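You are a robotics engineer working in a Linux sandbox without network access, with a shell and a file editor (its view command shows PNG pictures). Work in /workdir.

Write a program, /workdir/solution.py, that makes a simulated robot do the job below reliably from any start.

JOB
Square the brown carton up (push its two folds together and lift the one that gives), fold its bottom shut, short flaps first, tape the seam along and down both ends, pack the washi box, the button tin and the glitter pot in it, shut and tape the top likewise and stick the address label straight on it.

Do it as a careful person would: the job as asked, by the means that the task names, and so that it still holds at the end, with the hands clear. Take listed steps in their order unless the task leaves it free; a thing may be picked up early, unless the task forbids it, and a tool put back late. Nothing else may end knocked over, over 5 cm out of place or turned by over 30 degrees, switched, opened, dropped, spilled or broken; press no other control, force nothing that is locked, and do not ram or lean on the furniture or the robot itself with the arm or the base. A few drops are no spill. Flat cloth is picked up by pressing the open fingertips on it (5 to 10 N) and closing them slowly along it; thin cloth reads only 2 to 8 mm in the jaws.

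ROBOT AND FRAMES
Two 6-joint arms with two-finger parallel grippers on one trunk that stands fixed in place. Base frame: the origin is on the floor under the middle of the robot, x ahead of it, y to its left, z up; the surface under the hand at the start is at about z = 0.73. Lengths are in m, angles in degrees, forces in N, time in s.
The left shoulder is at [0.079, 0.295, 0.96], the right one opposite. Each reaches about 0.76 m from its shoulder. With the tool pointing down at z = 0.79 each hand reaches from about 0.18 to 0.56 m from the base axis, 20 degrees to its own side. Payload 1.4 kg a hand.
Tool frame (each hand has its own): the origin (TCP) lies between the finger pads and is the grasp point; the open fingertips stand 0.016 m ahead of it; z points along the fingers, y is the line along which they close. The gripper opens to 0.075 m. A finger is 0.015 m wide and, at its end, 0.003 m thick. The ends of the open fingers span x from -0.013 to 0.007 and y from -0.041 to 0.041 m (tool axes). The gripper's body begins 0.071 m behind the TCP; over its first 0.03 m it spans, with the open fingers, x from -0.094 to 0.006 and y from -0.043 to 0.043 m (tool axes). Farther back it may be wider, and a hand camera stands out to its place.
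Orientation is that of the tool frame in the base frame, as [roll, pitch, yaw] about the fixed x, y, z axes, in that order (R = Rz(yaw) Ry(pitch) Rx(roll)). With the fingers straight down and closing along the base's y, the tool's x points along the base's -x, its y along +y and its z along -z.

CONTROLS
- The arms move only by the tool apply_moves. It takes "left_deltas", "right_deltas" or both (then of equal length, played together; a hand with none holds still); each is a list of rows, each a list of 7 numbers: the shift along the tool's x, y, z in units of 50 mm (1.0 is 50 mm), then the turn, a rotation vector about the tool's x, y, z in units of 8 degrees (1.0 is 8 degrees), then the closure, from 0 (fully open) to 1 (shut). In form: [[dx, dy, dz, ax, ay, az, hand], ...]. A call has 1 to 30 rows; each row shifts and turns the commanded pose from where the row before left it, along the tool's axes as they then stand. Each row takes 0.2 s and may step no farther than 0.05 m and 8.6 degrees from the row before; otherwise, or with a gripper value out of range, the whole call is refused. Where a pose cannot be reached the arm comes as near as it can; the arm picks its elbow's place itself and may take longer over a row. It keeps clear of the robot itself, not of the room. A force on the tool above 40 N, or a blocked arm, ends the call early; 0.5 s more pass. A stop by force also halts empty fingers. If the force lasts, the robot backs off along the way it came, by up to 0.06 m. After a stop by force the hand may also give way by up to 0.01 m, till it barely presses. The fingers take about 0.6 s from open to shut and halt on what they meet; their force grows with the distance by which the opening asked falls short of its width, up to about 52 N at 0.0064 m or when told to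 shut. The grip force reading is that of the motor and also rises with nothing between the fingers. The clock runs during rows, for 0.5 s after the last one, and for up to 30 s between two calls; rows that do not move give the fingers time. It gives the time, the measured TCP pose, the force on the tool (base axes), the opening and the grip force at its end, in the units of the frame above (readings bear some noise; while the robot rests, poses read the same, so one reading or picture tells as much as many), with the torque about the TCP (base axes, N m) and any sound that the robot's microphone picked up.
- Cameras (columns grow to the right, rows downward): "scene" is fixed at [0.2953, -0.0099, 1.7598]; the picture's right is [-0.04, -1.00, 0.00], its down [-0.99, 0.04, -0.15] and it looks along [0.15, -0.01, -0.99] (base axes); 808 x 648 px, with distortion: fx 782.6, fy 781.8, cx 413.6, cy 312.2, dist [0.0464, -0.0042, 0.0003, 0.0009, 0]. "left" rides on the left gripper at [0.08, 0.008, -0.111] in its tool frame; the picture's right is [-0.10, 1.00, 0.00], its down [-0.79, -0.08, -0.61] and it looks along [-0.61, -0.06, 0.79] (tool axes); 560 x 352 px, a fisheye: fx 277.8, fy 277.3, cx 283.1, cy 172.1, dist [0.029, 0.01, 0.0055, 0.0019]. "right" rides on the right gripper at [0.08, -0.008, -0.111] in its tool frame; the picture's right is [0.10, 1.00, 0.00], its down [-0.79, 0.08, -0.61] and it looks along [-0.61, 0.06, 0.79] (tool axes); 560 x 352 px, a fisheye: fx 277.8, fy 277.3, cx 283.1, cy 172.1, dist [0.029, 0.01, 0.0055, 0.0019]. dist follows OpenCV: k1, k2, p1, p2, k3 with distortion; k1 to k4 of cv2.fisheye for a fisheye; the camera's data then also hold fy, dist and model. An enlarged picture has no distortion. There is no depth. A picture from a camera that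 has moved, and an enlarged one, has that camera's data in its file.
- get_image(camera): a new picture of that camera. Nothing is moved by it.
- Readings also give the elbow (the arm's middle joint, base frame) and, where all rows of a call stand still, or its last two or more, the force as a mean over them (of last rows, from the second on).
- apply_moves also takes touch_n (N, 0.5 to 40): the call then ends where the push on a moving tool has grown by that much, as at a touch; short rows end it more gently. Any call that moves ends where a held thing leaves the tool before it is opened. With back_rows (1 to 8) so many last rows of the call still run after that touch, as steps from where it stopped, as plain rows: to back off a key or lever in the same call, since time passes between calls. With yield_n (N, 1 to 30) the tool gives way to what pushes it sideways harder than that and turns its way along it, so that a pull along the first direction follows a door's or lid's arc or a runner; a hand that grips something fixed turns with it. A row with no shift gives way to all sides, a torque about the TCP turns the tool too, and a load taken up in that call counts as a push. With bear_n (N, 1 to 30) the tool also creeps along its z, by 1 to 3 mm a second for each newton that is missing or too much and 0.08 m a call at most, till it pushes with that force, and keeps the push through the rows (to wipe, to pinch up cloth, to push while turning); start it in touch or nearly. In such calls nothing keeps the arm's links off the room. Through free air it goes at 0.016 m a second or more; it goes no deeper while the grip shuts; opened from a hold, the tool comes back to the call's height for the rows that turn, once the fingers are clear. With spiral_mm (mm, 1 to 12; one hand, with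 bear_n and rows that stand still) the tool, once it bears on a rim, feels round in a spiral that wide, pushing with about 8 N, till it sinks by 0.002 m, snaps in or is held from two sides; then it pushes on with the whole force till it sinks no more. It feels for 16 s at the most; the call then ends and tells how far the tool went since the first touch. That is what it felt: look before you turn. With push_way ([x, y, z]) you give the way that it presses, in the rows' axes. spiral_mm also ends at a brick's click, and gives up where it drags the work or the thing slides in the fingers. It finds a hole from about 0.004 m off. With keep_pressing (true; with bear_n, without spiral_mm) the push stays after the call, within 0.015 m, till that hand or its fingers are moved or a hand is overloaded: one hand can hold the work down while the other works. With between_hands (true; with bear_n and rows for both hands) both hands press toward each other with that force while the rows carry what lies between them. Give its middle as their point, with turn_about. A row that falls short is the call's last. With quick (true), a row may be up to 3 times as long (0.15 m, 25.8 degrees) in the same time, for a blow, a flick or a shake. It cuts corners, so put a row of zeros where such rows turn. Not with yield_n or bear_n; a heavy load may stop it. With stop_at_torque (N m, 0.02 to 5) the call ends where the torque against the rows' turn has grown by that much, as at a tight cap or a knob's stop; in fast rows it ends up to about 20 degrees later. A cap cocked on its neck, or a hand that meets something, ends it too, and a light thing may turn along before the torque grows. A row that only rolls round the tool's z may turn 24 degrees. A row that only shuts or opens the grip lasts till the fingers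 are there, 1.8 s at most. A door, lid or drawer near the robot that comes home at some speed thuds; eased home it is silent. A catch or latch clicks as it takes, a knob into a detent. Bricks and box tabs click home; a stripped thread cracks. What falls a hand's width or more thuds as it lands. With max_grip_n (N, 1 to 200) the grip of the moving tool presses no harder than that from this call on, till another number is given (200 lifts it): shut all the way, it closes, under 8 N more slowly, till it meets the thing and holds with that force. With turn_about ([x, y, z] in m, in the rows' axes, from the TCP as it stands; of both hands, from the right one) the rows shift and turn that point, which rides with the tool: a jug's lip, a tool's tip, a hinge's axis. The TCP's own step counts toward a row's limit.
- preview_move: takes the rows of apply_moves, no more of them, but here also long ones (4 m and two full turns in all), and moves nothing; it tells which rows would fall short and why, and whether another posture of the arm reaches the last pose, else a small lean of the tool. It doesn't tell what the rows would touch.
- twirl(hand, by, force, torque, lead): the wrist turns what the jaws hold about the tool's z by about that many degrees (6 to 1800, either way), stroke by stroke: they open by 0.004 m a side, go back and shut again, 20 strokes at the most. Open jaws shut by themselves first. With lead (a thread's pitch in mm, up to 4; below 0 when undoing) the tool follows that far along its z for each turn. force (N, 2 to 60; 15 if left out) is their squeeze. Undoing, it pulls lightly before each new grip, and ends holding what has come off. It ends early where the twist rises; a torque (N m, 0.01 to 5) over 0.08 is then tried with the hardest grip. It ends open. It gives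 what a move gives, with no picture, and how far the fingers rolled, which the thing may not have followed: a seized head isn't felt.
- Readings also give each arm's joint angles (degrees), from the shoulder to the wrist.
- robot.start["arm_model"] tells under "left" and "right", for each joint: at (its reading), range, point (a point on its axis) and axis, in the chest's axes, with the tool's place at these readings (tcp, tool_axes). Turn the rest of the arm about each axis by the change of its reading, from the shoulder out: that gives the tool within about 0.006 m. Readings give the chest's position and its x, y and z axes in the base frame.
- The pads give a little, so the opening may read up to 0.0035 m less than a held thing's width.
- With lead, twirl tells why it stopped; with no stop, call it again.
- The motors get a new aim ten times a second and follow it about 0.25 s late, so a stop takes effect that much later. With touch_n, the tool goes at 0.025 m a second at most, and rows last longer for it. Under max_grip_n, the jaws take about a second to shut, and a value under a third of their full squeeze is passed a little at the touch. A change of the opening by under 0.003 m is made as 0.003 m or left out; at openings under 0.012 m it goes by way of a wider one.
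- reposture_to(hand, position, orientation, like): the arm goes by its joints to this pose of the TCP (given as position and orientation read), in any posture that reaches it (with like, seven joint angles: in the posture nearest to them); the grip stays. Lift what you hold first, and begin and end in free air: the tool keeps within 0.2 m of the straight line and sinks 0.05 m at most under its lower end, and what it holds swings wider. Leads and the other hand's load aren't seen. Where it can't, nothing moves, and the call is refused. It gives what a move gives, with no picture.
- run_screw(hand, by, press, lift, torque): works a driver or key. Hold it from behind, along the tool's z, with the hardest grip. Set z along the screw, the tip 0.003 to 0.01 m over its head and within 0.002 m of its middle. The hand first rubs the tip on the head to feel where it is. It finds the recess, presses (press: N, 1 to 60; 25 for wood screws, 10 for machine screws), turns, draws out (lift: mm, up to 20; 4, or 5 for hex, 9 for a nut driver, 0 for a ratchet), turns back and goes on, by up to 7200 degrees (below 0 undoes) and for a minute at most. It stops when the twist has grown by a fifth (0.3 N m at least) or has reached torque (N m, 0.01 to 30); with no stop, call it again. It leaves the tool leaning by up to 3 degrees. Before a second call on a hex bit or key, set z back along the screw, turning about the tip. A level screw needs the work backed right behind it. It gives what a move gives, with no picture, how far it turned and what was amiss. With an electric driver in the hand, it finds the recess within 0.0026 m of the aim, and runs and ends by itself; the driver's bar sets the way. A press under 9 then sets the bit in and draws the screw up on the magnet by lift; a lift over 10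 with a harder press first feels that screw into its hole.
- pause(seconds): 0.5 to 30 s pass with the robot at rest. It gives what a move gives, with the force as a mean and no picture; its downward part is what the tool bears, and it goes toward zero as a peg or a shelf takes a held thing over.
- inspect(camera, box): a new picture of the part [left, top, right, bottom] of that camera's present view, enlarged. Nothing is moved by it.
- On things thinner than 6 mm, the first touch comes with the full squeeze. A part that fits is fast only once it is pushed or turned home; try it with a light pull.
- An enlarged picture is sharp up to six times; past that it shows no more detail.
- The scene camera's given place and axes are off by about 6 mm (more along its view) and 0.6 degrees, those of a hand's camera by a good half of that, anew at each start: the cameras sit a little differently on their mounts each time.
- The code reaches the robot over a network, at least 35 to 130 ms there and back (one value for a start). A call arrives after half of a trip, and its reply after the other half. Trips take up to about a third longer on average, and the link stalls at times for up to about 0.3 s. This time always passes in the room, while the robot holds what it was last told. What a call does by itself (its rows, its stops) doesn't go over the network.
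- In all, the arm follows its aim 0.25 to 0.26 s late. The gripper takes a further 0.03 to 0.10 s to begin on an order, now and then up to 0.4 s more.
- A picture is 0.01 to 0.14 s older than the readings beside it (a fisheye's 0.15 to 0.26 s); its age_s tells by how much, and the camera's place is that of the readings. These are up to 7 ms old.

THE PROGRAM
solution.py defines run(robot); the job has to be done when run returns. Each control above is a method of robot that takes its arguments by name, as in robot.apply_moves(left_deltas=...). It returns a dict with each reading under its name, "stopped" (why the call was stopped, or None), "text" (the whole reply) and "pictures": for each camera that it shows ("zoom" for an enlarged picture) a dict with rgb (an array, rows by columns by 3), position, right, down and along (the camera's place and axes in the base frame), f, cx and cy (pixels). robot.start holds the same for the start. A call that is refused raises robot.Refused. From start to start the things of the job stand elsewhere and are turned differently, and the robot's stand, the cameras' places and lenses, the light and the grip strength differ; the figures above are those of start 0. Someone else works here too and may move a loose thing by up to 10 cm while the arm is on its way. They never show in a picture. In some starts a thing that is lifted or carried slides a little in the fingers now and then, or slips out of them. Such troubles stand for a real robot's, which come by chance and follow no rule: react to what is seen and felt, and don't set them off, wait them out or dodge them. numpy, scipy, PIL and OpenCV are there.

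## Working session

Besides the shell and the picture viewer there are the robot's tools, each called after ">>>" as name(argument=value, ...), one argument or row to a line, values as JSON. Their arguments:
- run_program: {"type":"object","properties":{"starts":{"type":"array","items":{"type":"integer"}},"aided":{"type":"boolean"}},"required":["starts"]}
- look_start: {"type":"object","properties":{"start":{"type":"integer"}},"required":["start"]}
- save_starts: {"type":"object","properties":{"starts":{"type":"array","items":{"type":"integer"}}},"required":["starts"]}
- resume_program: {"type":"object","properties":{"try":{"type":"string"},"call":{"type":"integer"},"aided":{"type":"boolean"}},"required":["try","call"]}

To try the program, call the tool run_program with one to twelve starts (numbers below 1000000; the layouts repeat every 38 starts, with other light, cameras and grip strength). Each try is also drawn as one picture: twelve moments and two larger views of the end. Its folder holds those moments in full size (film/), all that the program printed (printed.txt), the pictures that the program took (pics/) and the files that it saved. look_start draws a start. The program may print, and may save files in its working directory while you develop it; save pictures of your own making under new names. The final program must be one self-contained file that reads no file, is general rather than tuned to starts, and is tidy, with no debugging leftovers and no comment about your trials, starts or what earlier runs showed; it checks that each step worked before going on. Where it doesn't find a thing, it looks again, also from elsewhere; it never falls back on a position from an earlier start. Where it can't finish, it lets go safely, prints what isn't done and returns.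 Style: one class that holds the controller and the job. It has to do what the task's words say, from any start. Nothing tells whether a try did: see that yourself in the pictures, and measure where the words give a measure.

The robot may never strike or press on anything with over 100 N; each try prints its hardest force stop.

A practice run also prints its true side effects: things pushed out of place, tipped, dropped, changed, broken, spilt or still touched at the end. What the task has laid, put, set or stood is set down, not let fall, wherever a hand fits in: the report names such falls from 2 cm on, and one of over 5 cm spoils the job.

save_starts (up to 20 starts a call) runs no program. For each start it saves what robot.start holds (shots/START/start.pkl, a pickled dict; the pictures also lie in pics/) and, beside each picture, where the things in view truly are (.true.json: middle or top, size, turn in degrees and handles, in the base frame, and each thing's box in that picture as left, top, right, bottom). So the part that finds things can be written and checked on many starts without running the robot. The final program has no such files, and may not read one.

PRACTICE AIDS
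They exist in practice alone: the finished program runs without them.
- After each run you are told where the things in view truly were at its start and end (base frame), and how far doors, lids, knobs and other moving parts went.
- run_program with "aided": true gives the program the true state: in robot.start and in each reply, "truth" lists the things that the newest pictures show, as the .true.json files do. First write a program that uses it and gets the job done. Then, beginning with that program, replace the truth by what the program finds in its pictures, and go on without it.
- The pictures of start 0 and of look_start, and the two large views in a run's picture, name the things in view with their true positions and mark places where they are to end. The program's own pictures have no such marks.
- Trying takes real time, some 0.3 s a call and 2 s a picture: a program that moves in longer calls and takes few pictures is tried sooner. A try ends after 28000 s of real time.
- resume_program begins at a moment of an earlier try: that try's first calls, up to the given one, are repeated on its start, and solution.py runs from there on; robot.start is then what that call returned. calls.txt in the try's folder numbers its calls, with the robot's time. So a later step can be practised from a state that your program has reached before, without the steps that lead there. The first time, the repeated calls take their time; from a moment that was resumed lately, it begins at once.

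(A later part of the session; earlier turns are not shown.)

```bash
cd /workdir && cat src/10_geo.py src/20_ctl.py
```

```text
"""Squares up, closes, packs, tapes and labels a carton with two arms."""
from collections import namedtuple
from itertools import product

import cv2
import numpy as np
from scipy import ndimage, optimize
from scipy.spatial.transform import Rotation

X, Y, Z = np.eye(3)
DOWN = np.diag([-1.0, 1.0, -1.0])
HANDS = ('left', 'right')
SIDE = {'left': 1, 'right': -1}
BASE = {hand: np.array([0.06, 0.3 * SIDE[hand], 0.96]) for hand in HANDS}
OPEN, SHUT = 0.0, 1.0
JOINT_RANGE = np.array([[-148, 173], [-88, 118], [2, 175], [-88, 88], [2, 178], [-118, 118]])
STIFFNESS = np.array([300, 300, 300, 25, 14, 12])
FINGERTIP, SPAN = 0.016, 0.075

TABLE = 0.73
HALF_LENGTH, HALF_WIDTH, WALL, FLAP, CARD = 0.1134, 0.0833, 0.096, 0.08, 0.0035
HEADING = 15
ROLLER, ROLLER_RADIUS = np.array([0.231, -0.034, 0.0]), 0.012
GUN_GRIP, GUN_MIDDLE, GUN_WEIGHT = np.array([0.035, 0.0, -0.007]), np.array([0.11, 0.012, 0.0]), 4.9
MAT, FLOOR = TABLE + 0.006, TABLE + 0.008
GOODS = {'washi box': (0.1, 0.046, 0.028), 'button tin': (0.052, 0.052, 0.032), 'glitter pot': (0.042, 0.042, 0.05)}
SLOTS = {'washi box': (-0.032, -0.032, 0), 'button tin': (-0.028, 0.064, -20), 'glitter pot': (0.03, -0.006, 0)}
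PUSH_DEPTH, FORK = 0.014, 0.04
HANDLE_WIDTH, HANDLE_END = 0.022, 0.065
LABEL_HEIGHT, LABEL_OFFSET = TABLE + 0.081, 0.036
LABEL = 0.076, 0.114, 0
GUN_ROLL, ROLL_RADIUS = np.array([0.126, 0.027, 0.0]), 0.0535
# How the tape gun may rest: its roll and pitch, and the height of its handle.
STANCES = {'flat': (0, 0, 0.029), 'flipped': (180, -3, 0.022), 'on its nose': (90, -7, 0.018), 'on its roll': (-90, -20, 0.032)}
GUN_OUTLINE = np.array([ROLLER] + [(x, y, z) for z in (-0.03, 0.03) for x, y in (
    (-0.062, 0), (0.1, 0.078), (0.15, 0.078), (0.245, -0.03), (0.235, -0.047))])
GUN_PLATE = np.array([(x, y, -0.027) for x, y in ((0.048, -0.015), (0.048, 0.04), (0.155, 0.044), (0.241, -0.027), (0.232, -0.037))])
FINGERS = np.array([(x, side * y, z) for side in (1, -1) for x, y, z in (
    (0.007, 0.003, 0.016), (-0.006, 0.003, 0.016), (0.01, 0.009, -0.015), (0.012, 0.016, -0.05), (-0.066, 0.008, -0.05))])
LYING, UPENDED, UPRIGHT = TABLE, TABLE + 0.177, TABLE + 0.097


def unit(vector):
    return np.asarray(vector, float) / np.linalg.norm(vector)


def sin(degrees):
    return np.sin(np.radians(degrees))


def cos(degrees):
    return np.cos(np.radians(degrees))


def wrap(degrees, period=360):
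    return (degrees + period / 2) % period - period / 2


def flat(vector):
    return vector * np.array([1, 1, 0])


def bearing(vector):
    return np.degrees(np.arctan2(vector[1], vector[0]))


def turn(axis, degrees):
    x, y, z = unit(axis)
    cross = np.array([[0, -z, y], [z, 0, -x], [-y, x, 0]])
    return np.eye(3) + sin(degrees) * cross + (1 - cos(degrees)) * cross @ cross


def turn_vector(axes):
    return Rotation.from_matrix(axes).as_rotvec(degrees=True)


def axes_from(z, x):
    z = unit(z)
    x = unit(x - z * (x @ z))
    return np.column_stack([x, np.cross(z, x), z])


def tip(point, axes):
    """The tool pose that puts the fingertips at a point."""
    return np.asarray(point, float) - FINGERTIP * axes[:, 2], axes


def leaning(hand, sideways, forward, yaw=0):
    """Tool axes with the fingers down, tilted toward the other hand and away from the robot."""
    return turn(Z, yaw) @ turn(X, -SIDE[hand] * sideways) @ turn(Y, -forward) @ DOWN


def slanting(hand, slope, forward, yaw):
    """Tool axes with the fingers sloping down toward the other hand, closing level, the camera on top."""
    return turn(Z, yaw) @ turn(Y, -forward) @ turn(X, -SIDE[hand] * (90 - slope)) @ turn(Z, -90 * -SIDE[hand]) @ DOWN


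def joints(hand, position, axes):
    """Joint angles for a tool pose, and the arm's stretch (over 1: out of reach)."""
    mirror = -SIDE[hand]
    wrist = position - axes @ [0.044, 0, 0.1664] - BASE[hand]
    heading = bearing(wrist)
    local = turn(Z, -heading) @ axes
    pitch, yaw = np.arctan2(-local[2, 2], local[0, 2]), np.arcsin(np.clip(local[1, 2], -1, 1))
    out = np.hypot(*wrist[:2]) - 0.02 - 0.074 * np.cos(pitch)
    up = wrist[2] + 0.074 * np.sin(pitch)
    upper, fore, span = 0.264, 0.25224, np.hypot(out, up)
    shoulder = np.arctan2(out, up) - np.arccos(np.clip((upper**2 + span**2 - fore**2) / (2 * upper * span), -1, 1))
    elbow = np.pi + 0.24018 - np.arccos(np.clip((upper**2 + fore**2 - span**2) / (2 * upper * fore), -1, 1))
    back = np.array([np.sin(pitch), 0, np.cos(pitch)]) @ local
    roll = np.arctan2(back[1], -back[0])
    rest = np.degrees([shoulder, elbow, pitch - shoulder - elbow + np.pi / 2, np.pi / 2 - mirror * yaw, mirror * roll])
    return np.r_[mirror * heading, rest], span / (upper + fore)


def tool_pose(hand, angles):
    """The tool pose for joint angles."""
    mirror = -SIDE[hand]
    heading, shoulder, elbow, bend, yaw, roll = angles
    forearm = shoulder + elbow - 13.761
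    arm = turn(Z, mirror * heading)
    link = arm @ turn(Y, shoulder + elbow + bend - 90)
    axes = link @ turn(Z, mirror * (90 - yaw)) @ axes_from(X, -Z) @ turn(Z, mirror * roll)
    wrist = arm @ (0.02 * X + 0.264 * turn(Y, shoulder) @ Z + 0.25224 * turn(Y, forearm) @ Z) + 0.074 * link @ X
    return wrist + BASE[hand] + axes @ [0.044, 0, 0.1664], axes


def margin(hand, position, axes):
    """How far a pose lies inside the arm's reach, in about degrees."""
    angles, stretch = joints(hand, position, axes)
    return min((angles - JOINT_RANGE[:, 0]).min(), (JOINT_RANGE[:, 1] - angles).min(), (1 - stretch) * 500)


def pressing(hand, point, roll):
    """The steepest pose in which the fingertips reach down on a point."""
    poses = [tip(point, leaning(hand, 0, lean, bearing(point - BASE[hand])) @ turn(Z, roll)) for lean in range(10, 66, 5)]
    return next((pose for pose in poses if min(margin(hand, pose[0] + up * Z, pose[1]) for up in (-0.01, 0.04)) > 5), poses[-1])


NUDGES = [turn(axis, by) for axis in (X, Y, Z, X + Y, X - Y, X + Z, X - Z, Y + Z, Y - Z) for by in (2, -2)]


def eased(hand, position, axes, pivot):
    """The pose, tilted about a point of the tool as far as is needed to reach it, or else one near it."""
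    point = position + axes @ pivot
    for _ in range(30):
        if margin(hand, point - axes @ pivot, axes) >= 2:
            break
        axes = max((nudge @ axes for nudge in NUDGES), key=lambda a: margin(hand, point - a @ pivot, a))
    position = point - axes @ pivot
    if margin(hand, position, axes) > 0:
        return position, axes
    return tool_pose(hand, np.clip(joints(hand, position, axes)[0], JOINT_RANGE[:, 0] + [2, 2, 22, 2, 2, 2], JOINT_RANGE[:, 1] - 2))


def pushing(hand, position, axes, forces):
    """The aim at which the soft arm, at this pose, exerts the forces, each given with its point on the tool."""
    angles = joints(hand, position, axes)[0]
    poses = [tool_pose(hand, angles + step) for step in np.vstack([np.zeros(6), np.eye(6)])]
    torque = np.zeros(6)
    for point, force in forces:
        places = np.array([p + a @ point for p, a in poses])
        torque += np.degrees(places[1:] - places[0]) @ force
    if not torque.any():
        return position, axes
    return tool_pose(hand, np.clip(angles + np.degrees(torque / STIFFNESS), *(JOINT_RANGE + [1, -1]).T))


# An upright box: the middle of its top, its turn, and its length, width and height.
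Block = namedtuple('Block', 'top yaw size')

# The resting tape gun: the middle of its handle, its turn, and its stance.
Gun = namedtuple('Gun', 'handle yaw stance')

# How the label is pinched: from how far round its side, with what slope across and tilt along it, and the camera's side.
Pinch = namedtuple('Pinch', 'hand side slope tilt flip')

# The open hand as balls in the tool's axes: x, y, z and radius. The first eight are the fingers.
HAND_BALLS = np.array([(x, side * y, z, radius) for x, y, z, radius in (
    (-0.003, 0.038, 0.012, 0.007), (0, 0.038, -0.02, 0.008), (-0.025, 0.038, -0.012, 0.008), (-0.05, 0.038, -0.036, 0.008),
    (-0.08, 0.036, -0.064, 0.01), (-0.08, 0.03, -0.088, 0.016), (-0.008, 0.03, -0.088, 0.016), (-0.044, 0.01, -0.125, 0.04),
    (-0.044, 0.01, -0.17, 0.04), (0.04, 0, -0.122, 0.01), (0.088, 0.005, -0.12, 0.02)) for side in (1, -1)])


def distance(points, block):
    local = (points - block.top) @ turn(Z, block.yaw)
    local[..., :2] = abs(local[..., :2]) - np.array(block.size[:2]) / 2
    return np.linalg.norm(np.maximum(local, 0), axis=-1)


def balls(position, axes, closure=OPEN):
    centres = HAND_BALLS[:, :3].copy()
    centres[:8, 1] *= 1 - 0.9 * closure
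    return position + centres @ axes.T


def swept(hand, start, end, count):
    """Poses on the way between two sets of joint angles, raised at the shoulder where the hand would dip."""
    way = np.linspace(start, end, count + 1)
    lowest = np.array([balls(*tool_pose(hand, angles))[:, 2].min() for angles in way])
    way[:, 1] -= 150 * np.maximum(np.linspace(lowest[0], lowest[-1], count + 1) - lowest, 0)
    return [tool_pose(hand, angles) for angles in way[1:]]


def gap(pose, other):
    """The least gap between two hands."""
    apart = np.linalg.norm(balls(*pose)[:, None] - balls(*other), axis=-1)
    return (apart - HAND_BALLS[:, 3] - HAND_BALLS[:, 3:]).min()


def clearance(position, axes, blocks, closure=OPEN):
    """The least gap between the hand and the blocks or the mat."""
    points, radii = balls(position, axes, closure), HAND_BALLS[:, 3]
    return min((points[:, 2] - MAT - radii)[6:].min(), *((distance(points, block) - radii).min() for block in blocks))


PARKED = {hand: tip(BASE[hand] + 0.08 * Z + radius * turn(Z, heading) @ X, leaning(hand, 0, 35, heading))
          for hand, heading, radius in (('left', -3, 0.22), ('right', -100, 0.3))}
CARRYING_HOLD, TAPING_HOLD = turn(Y, -25) @ DOWN, turn(Y, -20) @ turn(Z, 180) @ DOWN


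class Packer:
    """Drives both arms through the job. A move that is stopped raises InterruptedError,
    and a step that cannot be finished RuntimeError."""

    def __init__(self, robot):
        self.robot = robot
        self.now = robot.start
        self.aim = {hand: self.pose(hand) for hand in HANDS}
        self.closure = {hand: OPEN for hand in HANDS}
        self.goal = dict(self.aim)
        self.sag = {hand: (np.zeros(3), np.eye(3)) for hand in HANDS}
        self.push = {hand: np.zeros(3) for hand in HANDS}
        self.pivot = {hand: FINGERTIP * Z for hand in HANDS}
        self.load = {hand: (np.zeros(3), np.zeros(3)) for hand in HANDS}
        self.hold = self.gun_home = None
        self.things, self.wood, self.taken_from = {}, {}, {}
        self.eye_error = np.zeros(3)
        self.track = self.steer = 0

    # Moving

    def pose(self, hand):
        axes = Rotation.from_euler('xyz', self.now[hand + '_orientation'], degrees=True).as_matrix()
        return np.array(self.now[hand + '_position'], float), axes

    def tip_of(self, hand):
        position, axes = self.pose(hand)
        return position + axes @ self.pivot[hand]

    def reaching(self, hand, point, axes):
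        """The pose that puts the hand's working point at a point."""
        return point - axes @ self.pivot[hand], axes

    def play(self, poses, **limits):
        count = max(map(len, poses.values()), default=0)
        for first in range(0, count, 30):
            deltas = {}
            for hand, way in poses.items():
                rows = deltas[hand + '_deltas'] = []
                for position, axes in way[first:first + 30]:
                    at, facing = self.aim[hand]
                    rows.append([*(facing.T @ (position - at) / 0.05).tolist(),
                                 *(turn_vector(facing.T @ axes) / 8).tolist(), float(self.closure[hand])])
                    self.aim[hand] = position, axes
            self.now = self.robot.apply_moves(**deltas, **limits)
            if self.now['stopped'] or any(' hand out' in key for key in self.now):
                for hand in poses:
                    self.aim[hand] = self.goal[hand] = self.pose(hand)
                raise InterruptedError(self.now['stopped'] or 'a pose was out of reach')

    def move(self, step=0.03, degrees=7, **ways):
        """Takes each named hand straight through a pose or a list of poses, in step with the other.

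        A pose may carry a third item, the force with which the hand pushes from there on."""
        ways = {hand: way if isinstance(way, list) else [way] for hand, way in ways.items()}
        poses = {hand: [self.aim[hand]] for hand in ways}
        for index in range(max(map(len, ways.values()), default=0)):
            legs = {}
            for hand, way in ways.items():
                position, axes, *push = way[min(index, len(way) - 1)]
                self.push[hand] = push[0] if push else self.push[hand]
                self.goal[hand] = position, axes = eased(hand, position, axes, self.pivot[hand])
                droop, twist = self.sag[hand]
                position, axes = eased(hand, position + droop, twist @ axes, self.pivot[hand])
                position, axes = pushing(hand, position, axes, [(self.pivot[hand], self.push[hand]), self.load[hand]])
                at, facing = poses[hand][-1]
                legs[hand] = at, facing, position - at, turn_vector(facing.T @ axes)
            count = max(1, *(int(np.ceil(max(np.linalg.norm(shift) / step, np.linalg.norm(roll) / degrees) - 1e-6))
                             for _, _, shift, roll in legs.values()))
            for hand, (at, facing, shift, roll) in legs.items():
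                poses[hand] += [(at + part * shift, facing @ Rotation.from_rotvec(part * roll, degrees=True).as_matrix())
                                for part in np.arange(1, count + 1) / count]
        self.play({hand: way[1:] for hand, way in poses.items()})

    def swing(self, **goals):
        """Takes each named hand to a pose by its joints, through free air."""
        ends = {}
        for hand, goal in goals.items():
            self.sag[hand], self.push[hand] = (np.zeros(3), np.eye(3)), np.zeros(3)
            self.goal[hand] = eased(hand, *goal[:2], self.pivot[hand])
            end = pushing(hand, *self.goal[hand], [self.load[hand]])
            ends[hand] = np.clip(joints(hand, *self.aim[hand])[0], *JOINT_RANGE.T), joints(hand, *end)[0]
        for count in range(1, 200):
            poses = {hand: [self.aim[hand]] + swept(hand, *ends[hand], count) for hand in ends}
            if all(np.linalg.norm(p[0] - q[0]) < 0.045 and np.linalg.norm(turn_vector(p[1].T @ q[1])) < 8.3
                   for way in poses.values() for p, q in zip(way, way[1:])):
                break
        self.play({hand: way[1:] for hand, way in poses.items()})

    def shift(self, step=0.03, **shifts):
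        self.move(step, **{hand: (self.goal[hand][0] + by, self.goal[hand][1]) for hand, by in shifts.items()})

    def lift(self, height, *hands):
        """Ends the hands' push and raises them."""
        self.push.update({hand: np.zeros(3) for hand in hands})
        self.shift(**{hand: height * Z for hand in hands})

    def lag(self, hand):
        """How far the working point is off its goal."""
        position, axes = self.goal[hand]
        return self.tip_of(hand) - position - axes @ self.pivot[hand]

    def trim(self, *hands):
        """Measures how far the soft arms hang off their goal in free air, and allows for it from here on."""
        for hand in hands:
            (position, axes), (wanted, facing), (droop, twist) = self.pose(hand), self.goal[hand], self.sag[hand]
            self.sag[hand] = droop + 0.8 * (wanted - position), twist @ Rotation.from_rotvec(
                0.8 * turn_vector(facing @ axes.T), degrees=True).as_matrix()
        self.move(**{hand: self.goal[hand] for hand in hands})

    def grip(self, force=200, **closures):
        """Works the fingers. Where that is stopped, they do not stay closed on anything."""
        wider = {hand: min(closure, self.closure[hand]) for hand, closure in closures.items()}
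        self.closure.update(closures)
        try:
            self.play({hand: [self.aim[hand]] for hand in closures}, max_grip_n=force)
        except InterruptedError:
            self.closure.update(wider)
            self.play({hand: [self.aim[hand]] for hand in closures})
            raise

    def wait(self, seconds):
        self.now = self.robot.pause(seconds=seconds)

    def park(self, *hands):
        """Takes the hands up and aside, out of the scene camera's view."""
        away = {hand: PARKED[hand] for hand in hands or HANDS if not self.parked(hand)}
        if away:
            self.swing(**away)

    def parked(self, hand):
        return np.linalg.norm(self.goal[hand][0] - PARKED[hand][0]) < 0.001

    def realign(self):
        """Gives the parked hands their pose outright: after a stop it is only roughly known where they aim."""
        for hand, (position, axes) in PARKED.items():
            self.now = self.robot.reposture_to(hand=hand, position=position.tolist(), like=list(self.now[hand + '_joint angles']),
                                               orientation=Rotation.from_matrix(axes).as_euler('xyz', degrees=True).tolist())
            self.aim[hand] = position, axes
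```

```bash
cd /workdir && dev/sm 105_start111 "^ (carton|trouble)" 150 | tail -22; dev/lg2 105_start111 490 503 140; ls runs/105_start111/pics | tail -5
```

```text
 carton T [413 -342] -1 90 [0 0 6 2] err [-7 -2] -1.0
 carton T [413 -342] -1 90 [0 0 6 2] err [-7 -2] -0.8
 carton T [414 -342] 1 90 [0 0 6 0] err [-9 -3] -0.1
 carton T [414 -343] 1 90 [0 0 6 0] err [-9 -3] 0.3
 carton T [416 -342] 0 90 [0 0 6 2] err [-7 -2] -1.5
 carton T [414 -341] 1 90 [0 0 6 0] err [-9 -2] 0.3
 carton T [403 -345] -3 90 [0 0 6 2] err [-8 -2] -1.4
 carton T [437 -151] 18 90 [0 0 0 0] err [-13 -2] 0.2
 trouble folding the short flaps stopped in row 14 (left hand): the force on the tool passed its limit 
 carton T [441 -153] 18 90 [0 2 0 0] err [-12 -4] 0.9
 trouble folding the short flaps stopped in row 14 (left hand): the force on the tool passed its limit 
 carton T [444 -153] 18 90 [0 2 -2 0] err [-11 -4] 1.2
 trouble folding the short flaps stopped in row 14 (left hand): the force on the tool passed its limit 
 carton T [449 -156] 18 90 [0 2 -2 0] err [-10 -4] 0.5
 trouble folding the short flaps stopped in row 15 (left hand): the force on the tool passed its limit 
 carton T [451 -156] 17 90 [0 2 -2 0] err [-10 -4] 0.5
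 trouble folding the short flaps stopped in row 15 (left hand): the force on the tool passed its limit 
 carton T [454 -158] 17 90 [0 2 -2 0] err [-11 -3] 0.9
 trouble folding the short flaps stopped in row 15 (left hand): the force on the tool passed its limit 
 carton T [456 -159] 17 90 [0 2 0 0] err [-11 -4] 0.5
 trouble folding the short flaps stopped in row 15 (left hand): the force on the tool passed its limit 
 carton T [460 -160] 16 90 [0 2 -2 0] err [-10 -4] -0.0
490 inspect scene [313, 14, 726, 365]
carton T [403 -345] -3 90 [0 0 6 2] err [-8 -2] -1.4
491 921 slide:sw l [406 -196 908] e [-5 2 -1] [1 -1 -1] F [-6 5 -1] o 0 m 44 
491 921 slide:sw r [393 -499 906] e [-1 -5 -3] [-1 0 -1] F [-4 4 -1] o 0 m 3 
492 922 slide:mo l [406 -205 800] e [-5 -1 1] [1 0 0] F [1 0 3] o 0 m 60 
492 922 slide:mo r [391 -487 799] e [-4 -1 0] [0 1 0] F [-4 4 1] o 0 m 15 
493 923 slide:tr l [412 -207 800] e [0 -3 1] [0 -1 0] F [0 0 1] o 0 m 60 
493 923 slide:tr r [395 -488 797] e [0 -2 -2] [0 0 0] F [1 -1 0] o 0 m 16 
494 924 slide:mo l [412 -237 798] e [3 5 -1] [1 -1 0] F [-4 11 3] o 0 m 36 
494 924 slide:mo r [397 -460 791] e [0 -12 -8] [-3 -2 2] F [2 -9 -1] o 0 m 24 
wall 90 B [90,90,90,90] T [1,0,-8,5] [0.411,-0.346,0.738] 88.0 90
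495 929 slide:th l [411 -18 794] e [1 -2 -5] [0 1 1] F [3 -2 -2] o 0 m 59 
495 929 slide:th r [487 -286 797] e [5 -2 -2] [-1 -1 0] F [-4 3 1] o 0 m 44 
wall 90 B [90,90,90,90] T [1,0,-8,5] [0.45,-0.149,0.738] 108.0 90
496 931 slide:mo l [415 -16 908] e [6 -5 -1] [-1 -1 1] F [0 -1 -2] o 0 m 65 
496 931 slide:mo r [489 -290 903] e [6 -2 -6] [-1 -2 0] F [0 0 -2] o 0 m 38 
497 935 park:sw l [280 283 1041] e [1 -5 1] [-1 -1 0] F [1 -1 2] o 0 m 25 
497 935 park:sw r [9 -601 1039] e [2 -5 -1] [0 0 1] F [0 -3 2] o 0 m 32 
498 inspect scene [215, 105, 657, 480]
carton T [437 -151] 18 90 [0 0 0 0] err [-13 -2] 0.2
499 940 fold_shor:sw l [381 7 921] e [-5 1 -2] [1 0 0] F [-2 4 0] o 0 m 54 
499 940 fold_shor:sw r [489 -312 920] e [-1 -4 -2] [-1 0 0] F [-6 2 -1] o 0 m 25 
500 942 fold_shor:mo l [385 -12 877] e [-7 0 1] [1 0 -1] F [0 0 1] o 0 m 63 
500 942 fold_shor:mo r [477 -291 872] e [-6 -2 -4] [0 1 1] F [4 -1 -1] o 0 m 38 
501 942 fold_shor:tr l [392 -14 876] e [0 -1 0] [0 0 0] F [0 -1 1] o 0 m 63 
501 942 fold_shor:tr r [485 -291 874] e [2 -2 -2] [0 -1 0] F [5 -2 0] o 0 m 39 
502 946 fold_shor:th l [402 -44 852] e [-15 45 64] [10 5 3] F [2 1 3] o 0 m 71 stopped in row 14 (left hand): the force on the tool passed i
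502 946 fold_shor:th r [489 -255 862] e [32 -43 74] [-10 -9 -1] F [-3 -4 -1] o 0 m 61 stopped in row 14 (left hand): the force on the tool p
wall 90 B [90,90,90,90] T [2,2,-8,5] [0.45,-0.147,0.738] 108.0 90
trouble folding the short flaps stopped in row 14 (left hand): the force on the tool passed its limit 
recover
503 947 recover:li l [406 -49 909] e [4 -5 -4] [-1 -1 -1] F [0 0 -1] o 0 m 34 
503 947 recover:li r [493 -253 920] e [4 2 -3] [0 0 0] F [0 0 -2] o 0 m 45 
wall 90 B [90,90,90,90] T [1,2,-8,5] [0.453,-0.149,0.738] 107.0 90
607_zoom.png
618_zoom.json
618_zoom.png
629_zoom.json
629_zoom.png
```

```bash
cd /workdir && cat dev/mont.py; ls runs/105_start111/film; dev/sm 105_start110 "^ (carton|trouble|packed)" 150 | tail -22;
```

```text
import sys,glob,os
from PIL import Image, ImageDraw
# usage: mont.py run pattern [cols] [width]
def last(): return sorted(glob.glob('/workdir/runs/*'),key=lambda p:int(os.path.basename(p).split('_')[0]))[-1]
run=sys.argv[1]
run=last() if run=='L' else glob.glob(f'/workdir/runs/{run}*')[0]
fs=[]
for p in sys.argv[2].split(','): fs+=sorted(glob.glob(f'{run}/{p}'))
cols=int(sys.argv[3]) if len(sys.argv)>3 else 2
w=int(sys.argv[4]) if len(sys.argv)>4 else 700
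if len(sys.argv)>5: fs=eval('fs['+sys.argv[5]+']')
ims=[Image.open(f).convert('RGB') for f in fs]
ims=[i.resize((w,int(i.height*w/i.width)),Image.LANCZOS) for i in ims]
rows=[ims[i:i+cols] for i in range(0,len(ims),cols)]
H=sum(max(i.height for i in r) for r in rows)
W=Image.new('RGB',(w*cols,H));y=0;k=0
for r in rows:
    for j,i in enumerate(r):
        W.paste(i,(j*w,y));ImageDraw.Draw(W).text((j*w+3,y+3),os.path.basename(fs[k]),fill=(255,255,0));k+=1
    y+=max(i.height for i in r)
W.save('/workdir/tmp/m.png');print(run,len(fs),W.size)
00_0s.png
01_35s.png
02_78s.png
03_117s.png
04_176s.png
05_264s.png
06_328s.png
07_454s.png
08_638s.png
09_787s.png
10_923s.png
11_1075s.png
 carton T [453 -341] 5 90 [0 -2 0 2] err [-2 -3] 0.4
 carton T [454 -341] 5 90 [0 -2 -2 2] err [-2 -3] 0.2
 carton T [454 -341] 5 90 [0 0 -2 2] err [-2 -3] 0.3
 packed washi box True
 carton T [447 -345] 3 90 [0 0 0 0] err [-4 -4] 0.9
 carton T [454 -144] 13 90 [-2 0 -2 2] err [-2 -1] -0.1
 trouble folding the short flaps stopped in row 18 (right hand): the force on the tool passed its limit
 carton T [459 -269] 10 90 [0 0 -2 2] err [-1 -2] 0.6
 carton T [451 -145] 10 90 [-2 0 -2 2] err [-1 0] 0.5
 trouble folding the short flaps stopped in row 16 (left hand): the force on the tool passed its limit 
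 carton T [450 -137] 8 90 [-2 0 -2 2] err [-3 0] -0.6
 trouble folding the short flaps stopped in row 16 (left hand): the force on the tool passed its limit 
 carton T [456 -235] 15 90 [-2 0 -2 2] err [-1 -1] 1.2
 carton T [453 -145] 10 90 [-2 0 -2 2] err [-2 -1] -0.1
 trouble folding the short flaps stopped in row 16 (left hand): the force on the tool passed its limit 
 carton T [471 -138] 5 90 [-2 0 -2 2] err [-2 0] 0.2
 trouble folding the short flaps stopped in row 17 (left hand): the force on the tool passed its limit 
 carton T [461 -133] 9 90 [0 0 -2 2] err [-2 0] -0.1
 trouble folding the short flaps stopped in row 16 (left hand): the force on the tool passed its limit 
 carton T [467 -124] 8 90 [-2 0 -2 2] err [-3 0] 0.3
 trouble folding the short flaps stopped in row 16 (left hand): the force on the tool passed its limit 
 carton T [489 -116] 4 90 [0 0 -2 2] err [-2 1] 0.2
```

```bash
cd /workdir && for s in 110 111 79 104 106 109; do echo == $s; dev/sm 105_start$s "^ *wall |spread_lo:sw l|fold_shor:sw l|turn_over:sw l|packed" 70 | sed 's/wall \([0-9]*\) //; s/\] \[0.*/]/; s/^ *[0-9]* *[0-9]* \(.*\):sw.*/\1/' | sed 's/B \[90,90,90,90\] //' | uniq | awk '/turn_over/{p=1} p' | head -16 | tr '\n' ';'; echo; done
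```

```text
== 110
turn_over; T [0,1,-3,6]; T [0,0,-3,6]; T [0,0,-3,2]; T [0,0,-3,5]; packed button tin True; T [0,1,-3,5]; packed glitter pot True; T [0,1,-4,5]; packed washi box True; T [0,1,-4,5];fold_shor; T [2,2,-4,5]; T [2,1,-4,6]; T [0,1,-4,6];fold_shor;
== 111
turn_over; T [1,0,-4,6]; T [1,0,-5,6]; T [1,0,-5,5]; packed button tin True; T [1,0,-5,5]; packed glitter pot True; T [1,0,-7,5]; T [1,0,-8,5]; packed washi box True; T [1,0,-8,5];fold_shor; T [2,2,-8,5]; T [1,2,-8,5];fold_shor; T [2,2,-8,5];
== 79
turn_over; T [1,0,1,0]; T [1,1,1,0]; T [1,1,0,0]; packed button tin True; T [1,1,0,0]; packed glitter pot True; T [1,1,-1,0]; T [1,1,-2,0]; packed washi box True; T [1,1,-2,0];spread_lo; T [1,1,-1,-5];fold_shor; T [107,127,-2,-5]; T [63,75,-1,-5];
== 104
turn_over; T [0,0,1,-1]; T [0,1,1,-1]; T [0,1,0,-1]; T [0,0,0,-1]; packed button tin True; T [0,0,0,-1]; packed glitter pot True; T [0,0,-1,-1]; packed washi box True; T [0,0,-1,-1];spread_lo; T [0,0,-1,-6];fold_shor; T [114,115,-2,-6]; T [67,67,-1,-6];
== 106
turn_over; T [0,0,2,-1]; T [0,0,1,-1]; T [0,0,0,-1]; packed button tin True; T [0,0,0,-1]; packed glitter pot True; T [0,0,-1,-1]; T [0,0,-2,-1]; T [0,0,-1,-1]; packed washi box True; T [0,0,-1,-1];spread_lo; T [0,0,-1,-6];fold_shor; T [111,112,-2,-6];
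== 109
turn_over; T [0,0,1,-1]; T [0,0,0,-1]; packed button tin True; T [0,0,0,-1]; packed glitter pot True; T [0,0,0,-1]; packed washi box True; T [0,0,0,-1];fold_shor; T [108,126,-1,-1]; T [63,75,-1,-3]; T [110,96,-1,-7]; T [111,97,48,-8]; T [87,87,47,-3]; T [87,87,47,10];
```

```bash
cd /workdir && dev/sm 105_start80 "^ (carton|trouble)" 150 | sed -n 1,40p
```

```text
 carton L [496 -233] 23 2 [0 0 0 0] err [5 -6] 0.4
 trouble moving the tape gun stopped in row 1 (right hand): the force on the tool passed its limit 
 carton L [493 -222] 23 2 [0 0 0 0] err [2 5] 0.3
 carton L [434 -209] -2 2 [0 0 0 0] err [2 4] 1.0
 trouble squaring the carton the carton did not open
 carton L [441 -251] 6 2 [0 0 0 0] err [3 3] 0.3
 carton L [434 -204] -1 2 [0 0 0 0] err [4 5] -0.0
 carton L [432 -228] -3 105 [0 0 0 0] err [1 -31] 1.0
 carton B [483 -202] -4 84 [0 2 -2 -2] err [2 -4] 0.4
 carton B [485 -199] -4 86 [58 68 -2 -2] err [2 1] 0.9
 carton B [564 -219] -27 91 [74 86 6 -2] err [4 5] 1.0
 carton B [477 -204] 13 89 [90 78 -2 2] err [9 8] 0.8
 carton B [501 -207] 3 89 [78 90 90 90] err [0 2] 0.9
 carton B [471 -210] 18 89 [70 90 86 90] err [2 2] 0.3
 carton B [471 -211] 19 89 [66 82 90 90] err [2 2] 1.1
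 carton B [385 -149] -2 89 [90 90 90 90] err [2 0] 0.8
 carton B [386 -147] -2 89 [90 90 18 46] err [4 2] 1.2
 carton B [465 -211] 17 90 [70 90 90 90] err [2 2] 0.5
 carton B [381 -153] -7 89 [90 90 90 90] err [2 -1] 1.0
 carton B [381 -152] -7 89 [78 90 90 90] err [2 0] 1.1
 carton B [466 -211] 19 89 [74 90 86 90] err [1 2] 0.6
 trouble taping the roller ran off the carton
 carton B [388 -150] 14 89 [90 90 18 54] err [4 3] 1.4
 carton B [388 -152] 14 90 [74 90 90 90] err [3 1] 0.6
 carton B [472 -212] 16 89 [70 82 90 90] err [3 1] 0.2
 carton B [390 -151] -3 89 [74 90 90 90] err [2 -1] 1.1
 carton B [390 -151] -2 89 [82 90 90 90] err [2 0] 1.5
 carton B [470 -210] 19 88 [90 90 86 90] err [3 2] -0.4
 carton B [387 -150] 0 89 [82 90 90 90] err [3 0] 2.0
 carton B [387 -149] 0 89 [90 90 90 90] err [4 1] 1.7
 carton B [468 -211] 18 88 [90 90 90 90] err [2 2] 0.1
 trouble taping the roller did not get over the edge
 carton B [437 -184] 44 89 [82 90 90 90] err [4 2] 0.2
 carton B [437 -184] 44 90 [78 90 90 90] err [4 2] 0.2
 carton B [475 -212] 16 89 [70 90 86 90] err [2 1] 0.9
 carton B [392 -152] -6 89 [78 90 90 90] err [1 0] 1.6
 carton B [392 -152] -6 89 [78 90 90 90] err [1 1] 1.9
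 carton B [466 -212] 19 88 [90 90 86 90] err [2 2] 0.5
 carton B [382 -155] 3 89 [78 90 90 90] err [3 0] 1.4
```

```bash
cd /workdir && dev/sm 105_start80 "." 130 | awk '/carton B \[483/{p=1} /carton B \[471 -210/{exit} p' | grep -vE "park|slide" | cut -c1-120 | head -120
```

```text
 carton B [483 -202] -4 84 [0 2 -2 -2] err [2 -4] 0.4
268 391 fold_shor:sw l [493 -31 1000] e [0 5 -2] [1 0 0] F [-7 4 -5] o 0 m 6 
268 391 fold_shor:sw r [473 -372 1001] e [1 -4 -1] [-1 0 -1] F [-6 4 -2] o 0 m 3 
 wall 85 B [1,0,0,-4] T [0,0,0,0] [0.481,-0.198,0.901] -94.0 90
269 392 fold_shor:mo l [489 -56 956] e [-3 1 0] [0 0 -1] F [1 0 2] o 0 m 12 
269 392 fold_shor:mo r [471 -347 955] e [-3 0 -1] [0 0 1] F [-1 1 -2] o 0 m 15 
270 393 fold_shor:tr l [492 -57 953] e [0 0 -3] [0 0 0] F [7 -3 2] o 0 m 12 
270 393 fold_shor:tr r [474 -347 954] e [0 0 -2] [0 0 0] F [6 -2 1] o 0 m 15 
271 398 fold_shor:th l [495 -155 891] e [8 -17 22] [-5 -2 1] F [-4 2 13] o 0 m 5 
271 398 fold_shor:th r [478 -260 875] e [-1 6 6] [1 0 -1] F [-1 2 4] o 0 m 43 
 wall 88 B [99,120,1,-5] T [0,0,0,1] [0.483,-0.2,0.901] -96.0 90
272 pause 5
273 406 fold_shor:th l [489 -131 1014] e [2 1 -6] [1 0 1] F [7 -5 2] o 0 m 9 
273 406 fold_shor:th r [484 -272 1021] e [6 0 1] [0 -1 -1] F [-7 1 -2] o 0 m 7 
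 wall 87 B [58,70,-2,-5] T [0,0,0,1] [0.483,-0.2,0.901] -95.0 90
275 inspect scene [226, 138, 692, 535]
 carton B [485 -199] -4 86 [58 68 -2 -2] err [2 1] 0.9
276 416 fold_long:sw l [356 -130 1035] e [3 1 -3] [0 -1 -1] F [-6 5 -3] o 0 m 3 
276 416 fold_long:sw r [517 -153 1024] e [-2 -4 -3] [-1 -1 1] F [-7 2 -2] o 0 m 20 
277 417 fold_long:tr l [352 -130 1033] e [-2 2 -5] [-1 1 2] F [6 -6 4] o 0 m 9 
277 417 fold_long:tr r [520 -148 1028] e [1 1 1] [0 0 0] F [-1 1 1] o 0 m 19 
278 420 fold_long:mo l [362 -134 985] e [-2 -2 2] [0 1 1] F [-7 5 -4] o 0 m 8 the right forearm leant on something, up t
278 420 fold_long:mo r [522 -143 901] e [3 6 16] [2 -1 0] F [-2 -1 10] o 0 m 21 the right forearm leant on something, up
 wall 88 B [102,113,-2,-4] T [0,0,0,5] [0.49,-0.192,0.901] -94.0 90
279 423 fold_long:mo l [436 -142 949] e [-10 -4 9] [-2 3 0] F [-3 0 6] o 0 m 5 the right forearm leant on something, up 
 wall 88 B [103,115,36,-4] T [0,0,-1,8] [0.495,-0.193,0.901] -94.0 90
280 425 fold_long:mo r [531 -199 1030] e [6 2 3] [1 -1 -1] F [-5 2 -1] o 0 m 10 
 wall 91 B [77,82,14,-4] T [0,0,-1,8] [0.527,-0.209,0.901] -108.0 90
281 428 fold_long:sw r [567 -174 1039] e [-6 1 2] [1 2 -1] F [-8 0 -3] o 0 m 11 
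282 430 fold_long:mo r [584 -177 958] e [-7 -1 -6] [0 3 -1] F [6 0 2] o 0 m 32 
 wall 91 B [76,82,14,-6] T [0,0,-1,2] [0.529,-0.209,0.901] -108.0 90
283 433 fold_long:mo l [442 -124 876] e [-21 15 -29] [5 6 -2] F [5 -4 0] o 0 m 57 
283 433 fold_long:mo r [572 -174 967] e [-4 1 0] [0 1 0] F [3 0 2] o 0 m 40 
 wall 91 B [76,82,13,-6] T [0,0,0,3] [0.574,-0.233,0.901] -119.0 90
284 434 fold_long:mo r [545 -173 959] e [-12 1 -6] [0 3 0] F [8 -1 1] o 0 m 42 
 wall 91 B [74,81,12,-6] T [0,0,0,3] [0.573,-0.233,0.901] -119.0 90
285 435 fold_long:mo r [536 -174 944] e [-8 -1 -5] [0 2 -1] F [5 0 2] o 0 m 42 
 wall 91 B [73,80,11,-6] T [0,0,0,3] [0.569,-0.23,0.903] -119.0 88
286 436 fold_long:mo r [534 -175 930] e [-6 -3 -5] [-1 1 0] F [-6 0 0] o 0 m 40 
 wall 91 B [73,80,11,-6] T [0,0,0,3] [0.566,-0.227,0.902] -118.0 90
287 437 fold_long:mo r [526 -176 923] e [-5 -4 -6] [-1 1 -1] F [0 -1 2] o 0 m 38 
 wall 91 B [73,80,11,-6] T [0,0,0,3] [0.564,-0.226,0.903] -118.0 89
288 438 fold_long:mo r [519 -178 911] e [-3 -6 -9] [-2 1 -1] F [-5 0 0] o 0 m 36 
 wall 91 B [72,80,11,-6] T [0,0,0,3] [0.562,-0.225,0.903] -118.0 88
289 439 fold_long:mo r [521 -180 893] e [-1 -8 -12] [-3 0 -1] F [-6 1 -1] o 0 m 35 
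 wall 91 B [72,80,10,-6] T [0,0,0,3] [0.564,-0.226,0.902] -118.0 89
290 pause 10
291 451 fold_long:mo l [453 -143 1006] e [8 -5 8] [-2 -1 1] F [-4 4 -1] o 0 m 7 
291 451 fold_long:mo r [533 -172 1007] e [-3 0 -4] [0 1 1] F [1 0 -2] o 0 m 37 
 wall 91 B [71,80,10,-6] T [0,0,0,3] [0.56,-0.223,0.901] -118.0 90
293 inspect scene [223, 138, 690, 535]
294 inspect scene [212, 81, 671, 471]
 carton B [564 -219] -27 91 [74 86 6 -2] err [4 5] 1.0
 wall 91 B [71,80,10,-6] T [0,0,0,3] [0.568,-0.215,0.901] -119.0 90
 wall 91 B [71,80,10,-6] T [0,0,0,3] [0.468,-0.212,0.901] -78.0 90
302 inspect scene [236, 144, 703, 541]
 carton B [477 -204] 13 89 [90 78 -2 2] err [9 8] 0.8
303 481 fold_long:sw l [335 -178 1037] e [4 0 -1] [0 -1 -1] F [1 -2 1] o 0 m 3 
303 481 fold_long:sw r [493 -150 1026] e [-1 -2 -1] [-1 -1 1] F [-8 1 -3] o 0 m 7 
 wall 91 B [71,80,10,-6] T [0,0,1,3] [0.468,-0.212,0.901] -78.0 90
304 482 fold_long:tr l [331 -178 1033] e [0 0 -5] [1 0 0] F [0 1 -2] o 0 m 4 
304 482 fold_long:tr r [494 -147 1026] e [0 0 -1] [0 0 0] F [-8 1 -2] o 0 m 6 
305 485 fold_long:mo l [337 -174 976] e [-4 2 -6] [1 1 1] F [6 -7 2] o 0 m 29 the right forearm leant on something, up t
305 485 fold_long:mo r [507 -142 904] e [13 5 19] [2 -4 -1] F [-2 1 11] o 0 m 28 the right forearm leant on something, u
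 wall 90 B [93,104,10,1] T [0,0,0,16] [0.488,-0.203,0.9] -77.0 91
306 488 fold_long:mo l [418 -162 947] e [-2 -4 7] [-1 1 1] F [-8 6 2] o 0 m 9 the right forearm leant on something, up t
 wall 90 B [94,106,30,2] T [0,0,-1,18] [0.492,-0.203,0.899] -77.0 91
307 490 fold_long:mo r [518 -193 1030] e [2 2 3] [1 0 -1] F [-8 2 -2] o 0 m 3 the right forearm leant on something, up t
 wall 91 B [84,86,31,-3] T [0,0,0,12] [0.488,-0.206,0.9] -79.0 91
308 493 fold_long:sw r [550 -155 1038] e [-4 1 1] [1 1 0] F [3 -1 2] o 0 m 6 
 wall 91 B [84,86,31,-3] T [0,0,0,12] [0.488,-0.207,0.9] -79.0 91
309 495 fold_long:mo r [581 -149 970] e [10 3 5] [1 -2 -1] F [8 1 4] o 0 m 10 
 wall 91 B [84,86,31,8] T [0,0,0,12] [0.488,-0.207,0.9] -79.0 91
310 498 fold_long:mo l [413 -168 898] e [-26 -14 -7] [-2 5 -5] F [-4 -2 8] o 0 m 51 
310 498 fold_long:mo r [568 -155 973] e [11 1 6] [0 -3 0] F [-4 0 -1] o 0 m 22 
 wall 91 B [84,87,28,14] T [0,0,-6,9] [0.489,-0.208,0.901] -86.0 90
311 500 fold_long:mo r [551 -157 967] e [12 2 2] [1 -3 0] F [12 2 4] o 0 m 28 
 wall 90 B [84,84,26,26] T [0,0,-7,8] [0.491,-0.207,0.901] -86.0 90
312 501 fold_long:mo r [546 -157 962] e [20 5 13] [3 -5 -1] F [12 0 10] o 0 m 25 
 wall 90 B [84,84,26,29] T [0,0,-6,7] [0.49,-0.207,0.901] -86.0 90
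313 502 fold_long:mo r [507 -161 937] e [-14 3 2] [1 3 0] F [0 0 4] o 0 m 19 
 wall 90 B [88,89,24,70] T [0,0,-6,10] [0.495,-0.207,0.9] -86.0 90
314 502 fold_long:mo r [498 -163 929] e [-14 2 0] [1 4 -1] F [-6 0 2] o 0 m 19 
 wall 90 B [89,89,24,75] T [0,0,-6,12] [0.498,-0.207,0.9] -86.0 90
315 503 fold_long:mo r [499 -165 920] e [-5 2 0] [1 2 0] F [-6 2 2] o 0 m 19 
 wall 90 B [89,89,24,82] T [0,0,-5,13] [0.499,-0.207,0.9] -86.0 91
316 504 fold_long:mo r [501 -166 907] e [-2 2 2] [1 1 -1] F [-7 0 7] o 0 m 18 
 wall 90 B [90,90,24,90] T [0,0,-4,13] [0.502,-0.206,0.9] -87.0 91
317 pause 10
318 516 fold_long:mo l [422 -161 1001] e [1 -4 4] [-1 0 1] F [-6 7 -4] o 0 m 14 
318 516 fold_long:mo r [515 -165 1007] e [-3 -1 -3] [-1 0 0] F [7 0 1] o 0 m 22 
 wall 89 B [87,88,24,51] T [0,0,-1,6] [0.501,-0.208,0.901] -88.0 90
320 inspect scene [230, 142, 697, 539]
 carton B [501 -207] 3 89 [78 90 90 90] err [0 2] 0.9
 wall 89 B [87,88,24,51] T [0,0,-1,7] [0.502,-0.21,0.901] -88.0 90
 wall 89 B [86,88,24,51] T [0,0,1,6] [0.469,-0.212,0.901] -72.0 90
328 inspect scene [236, 144, 703, 541]
```

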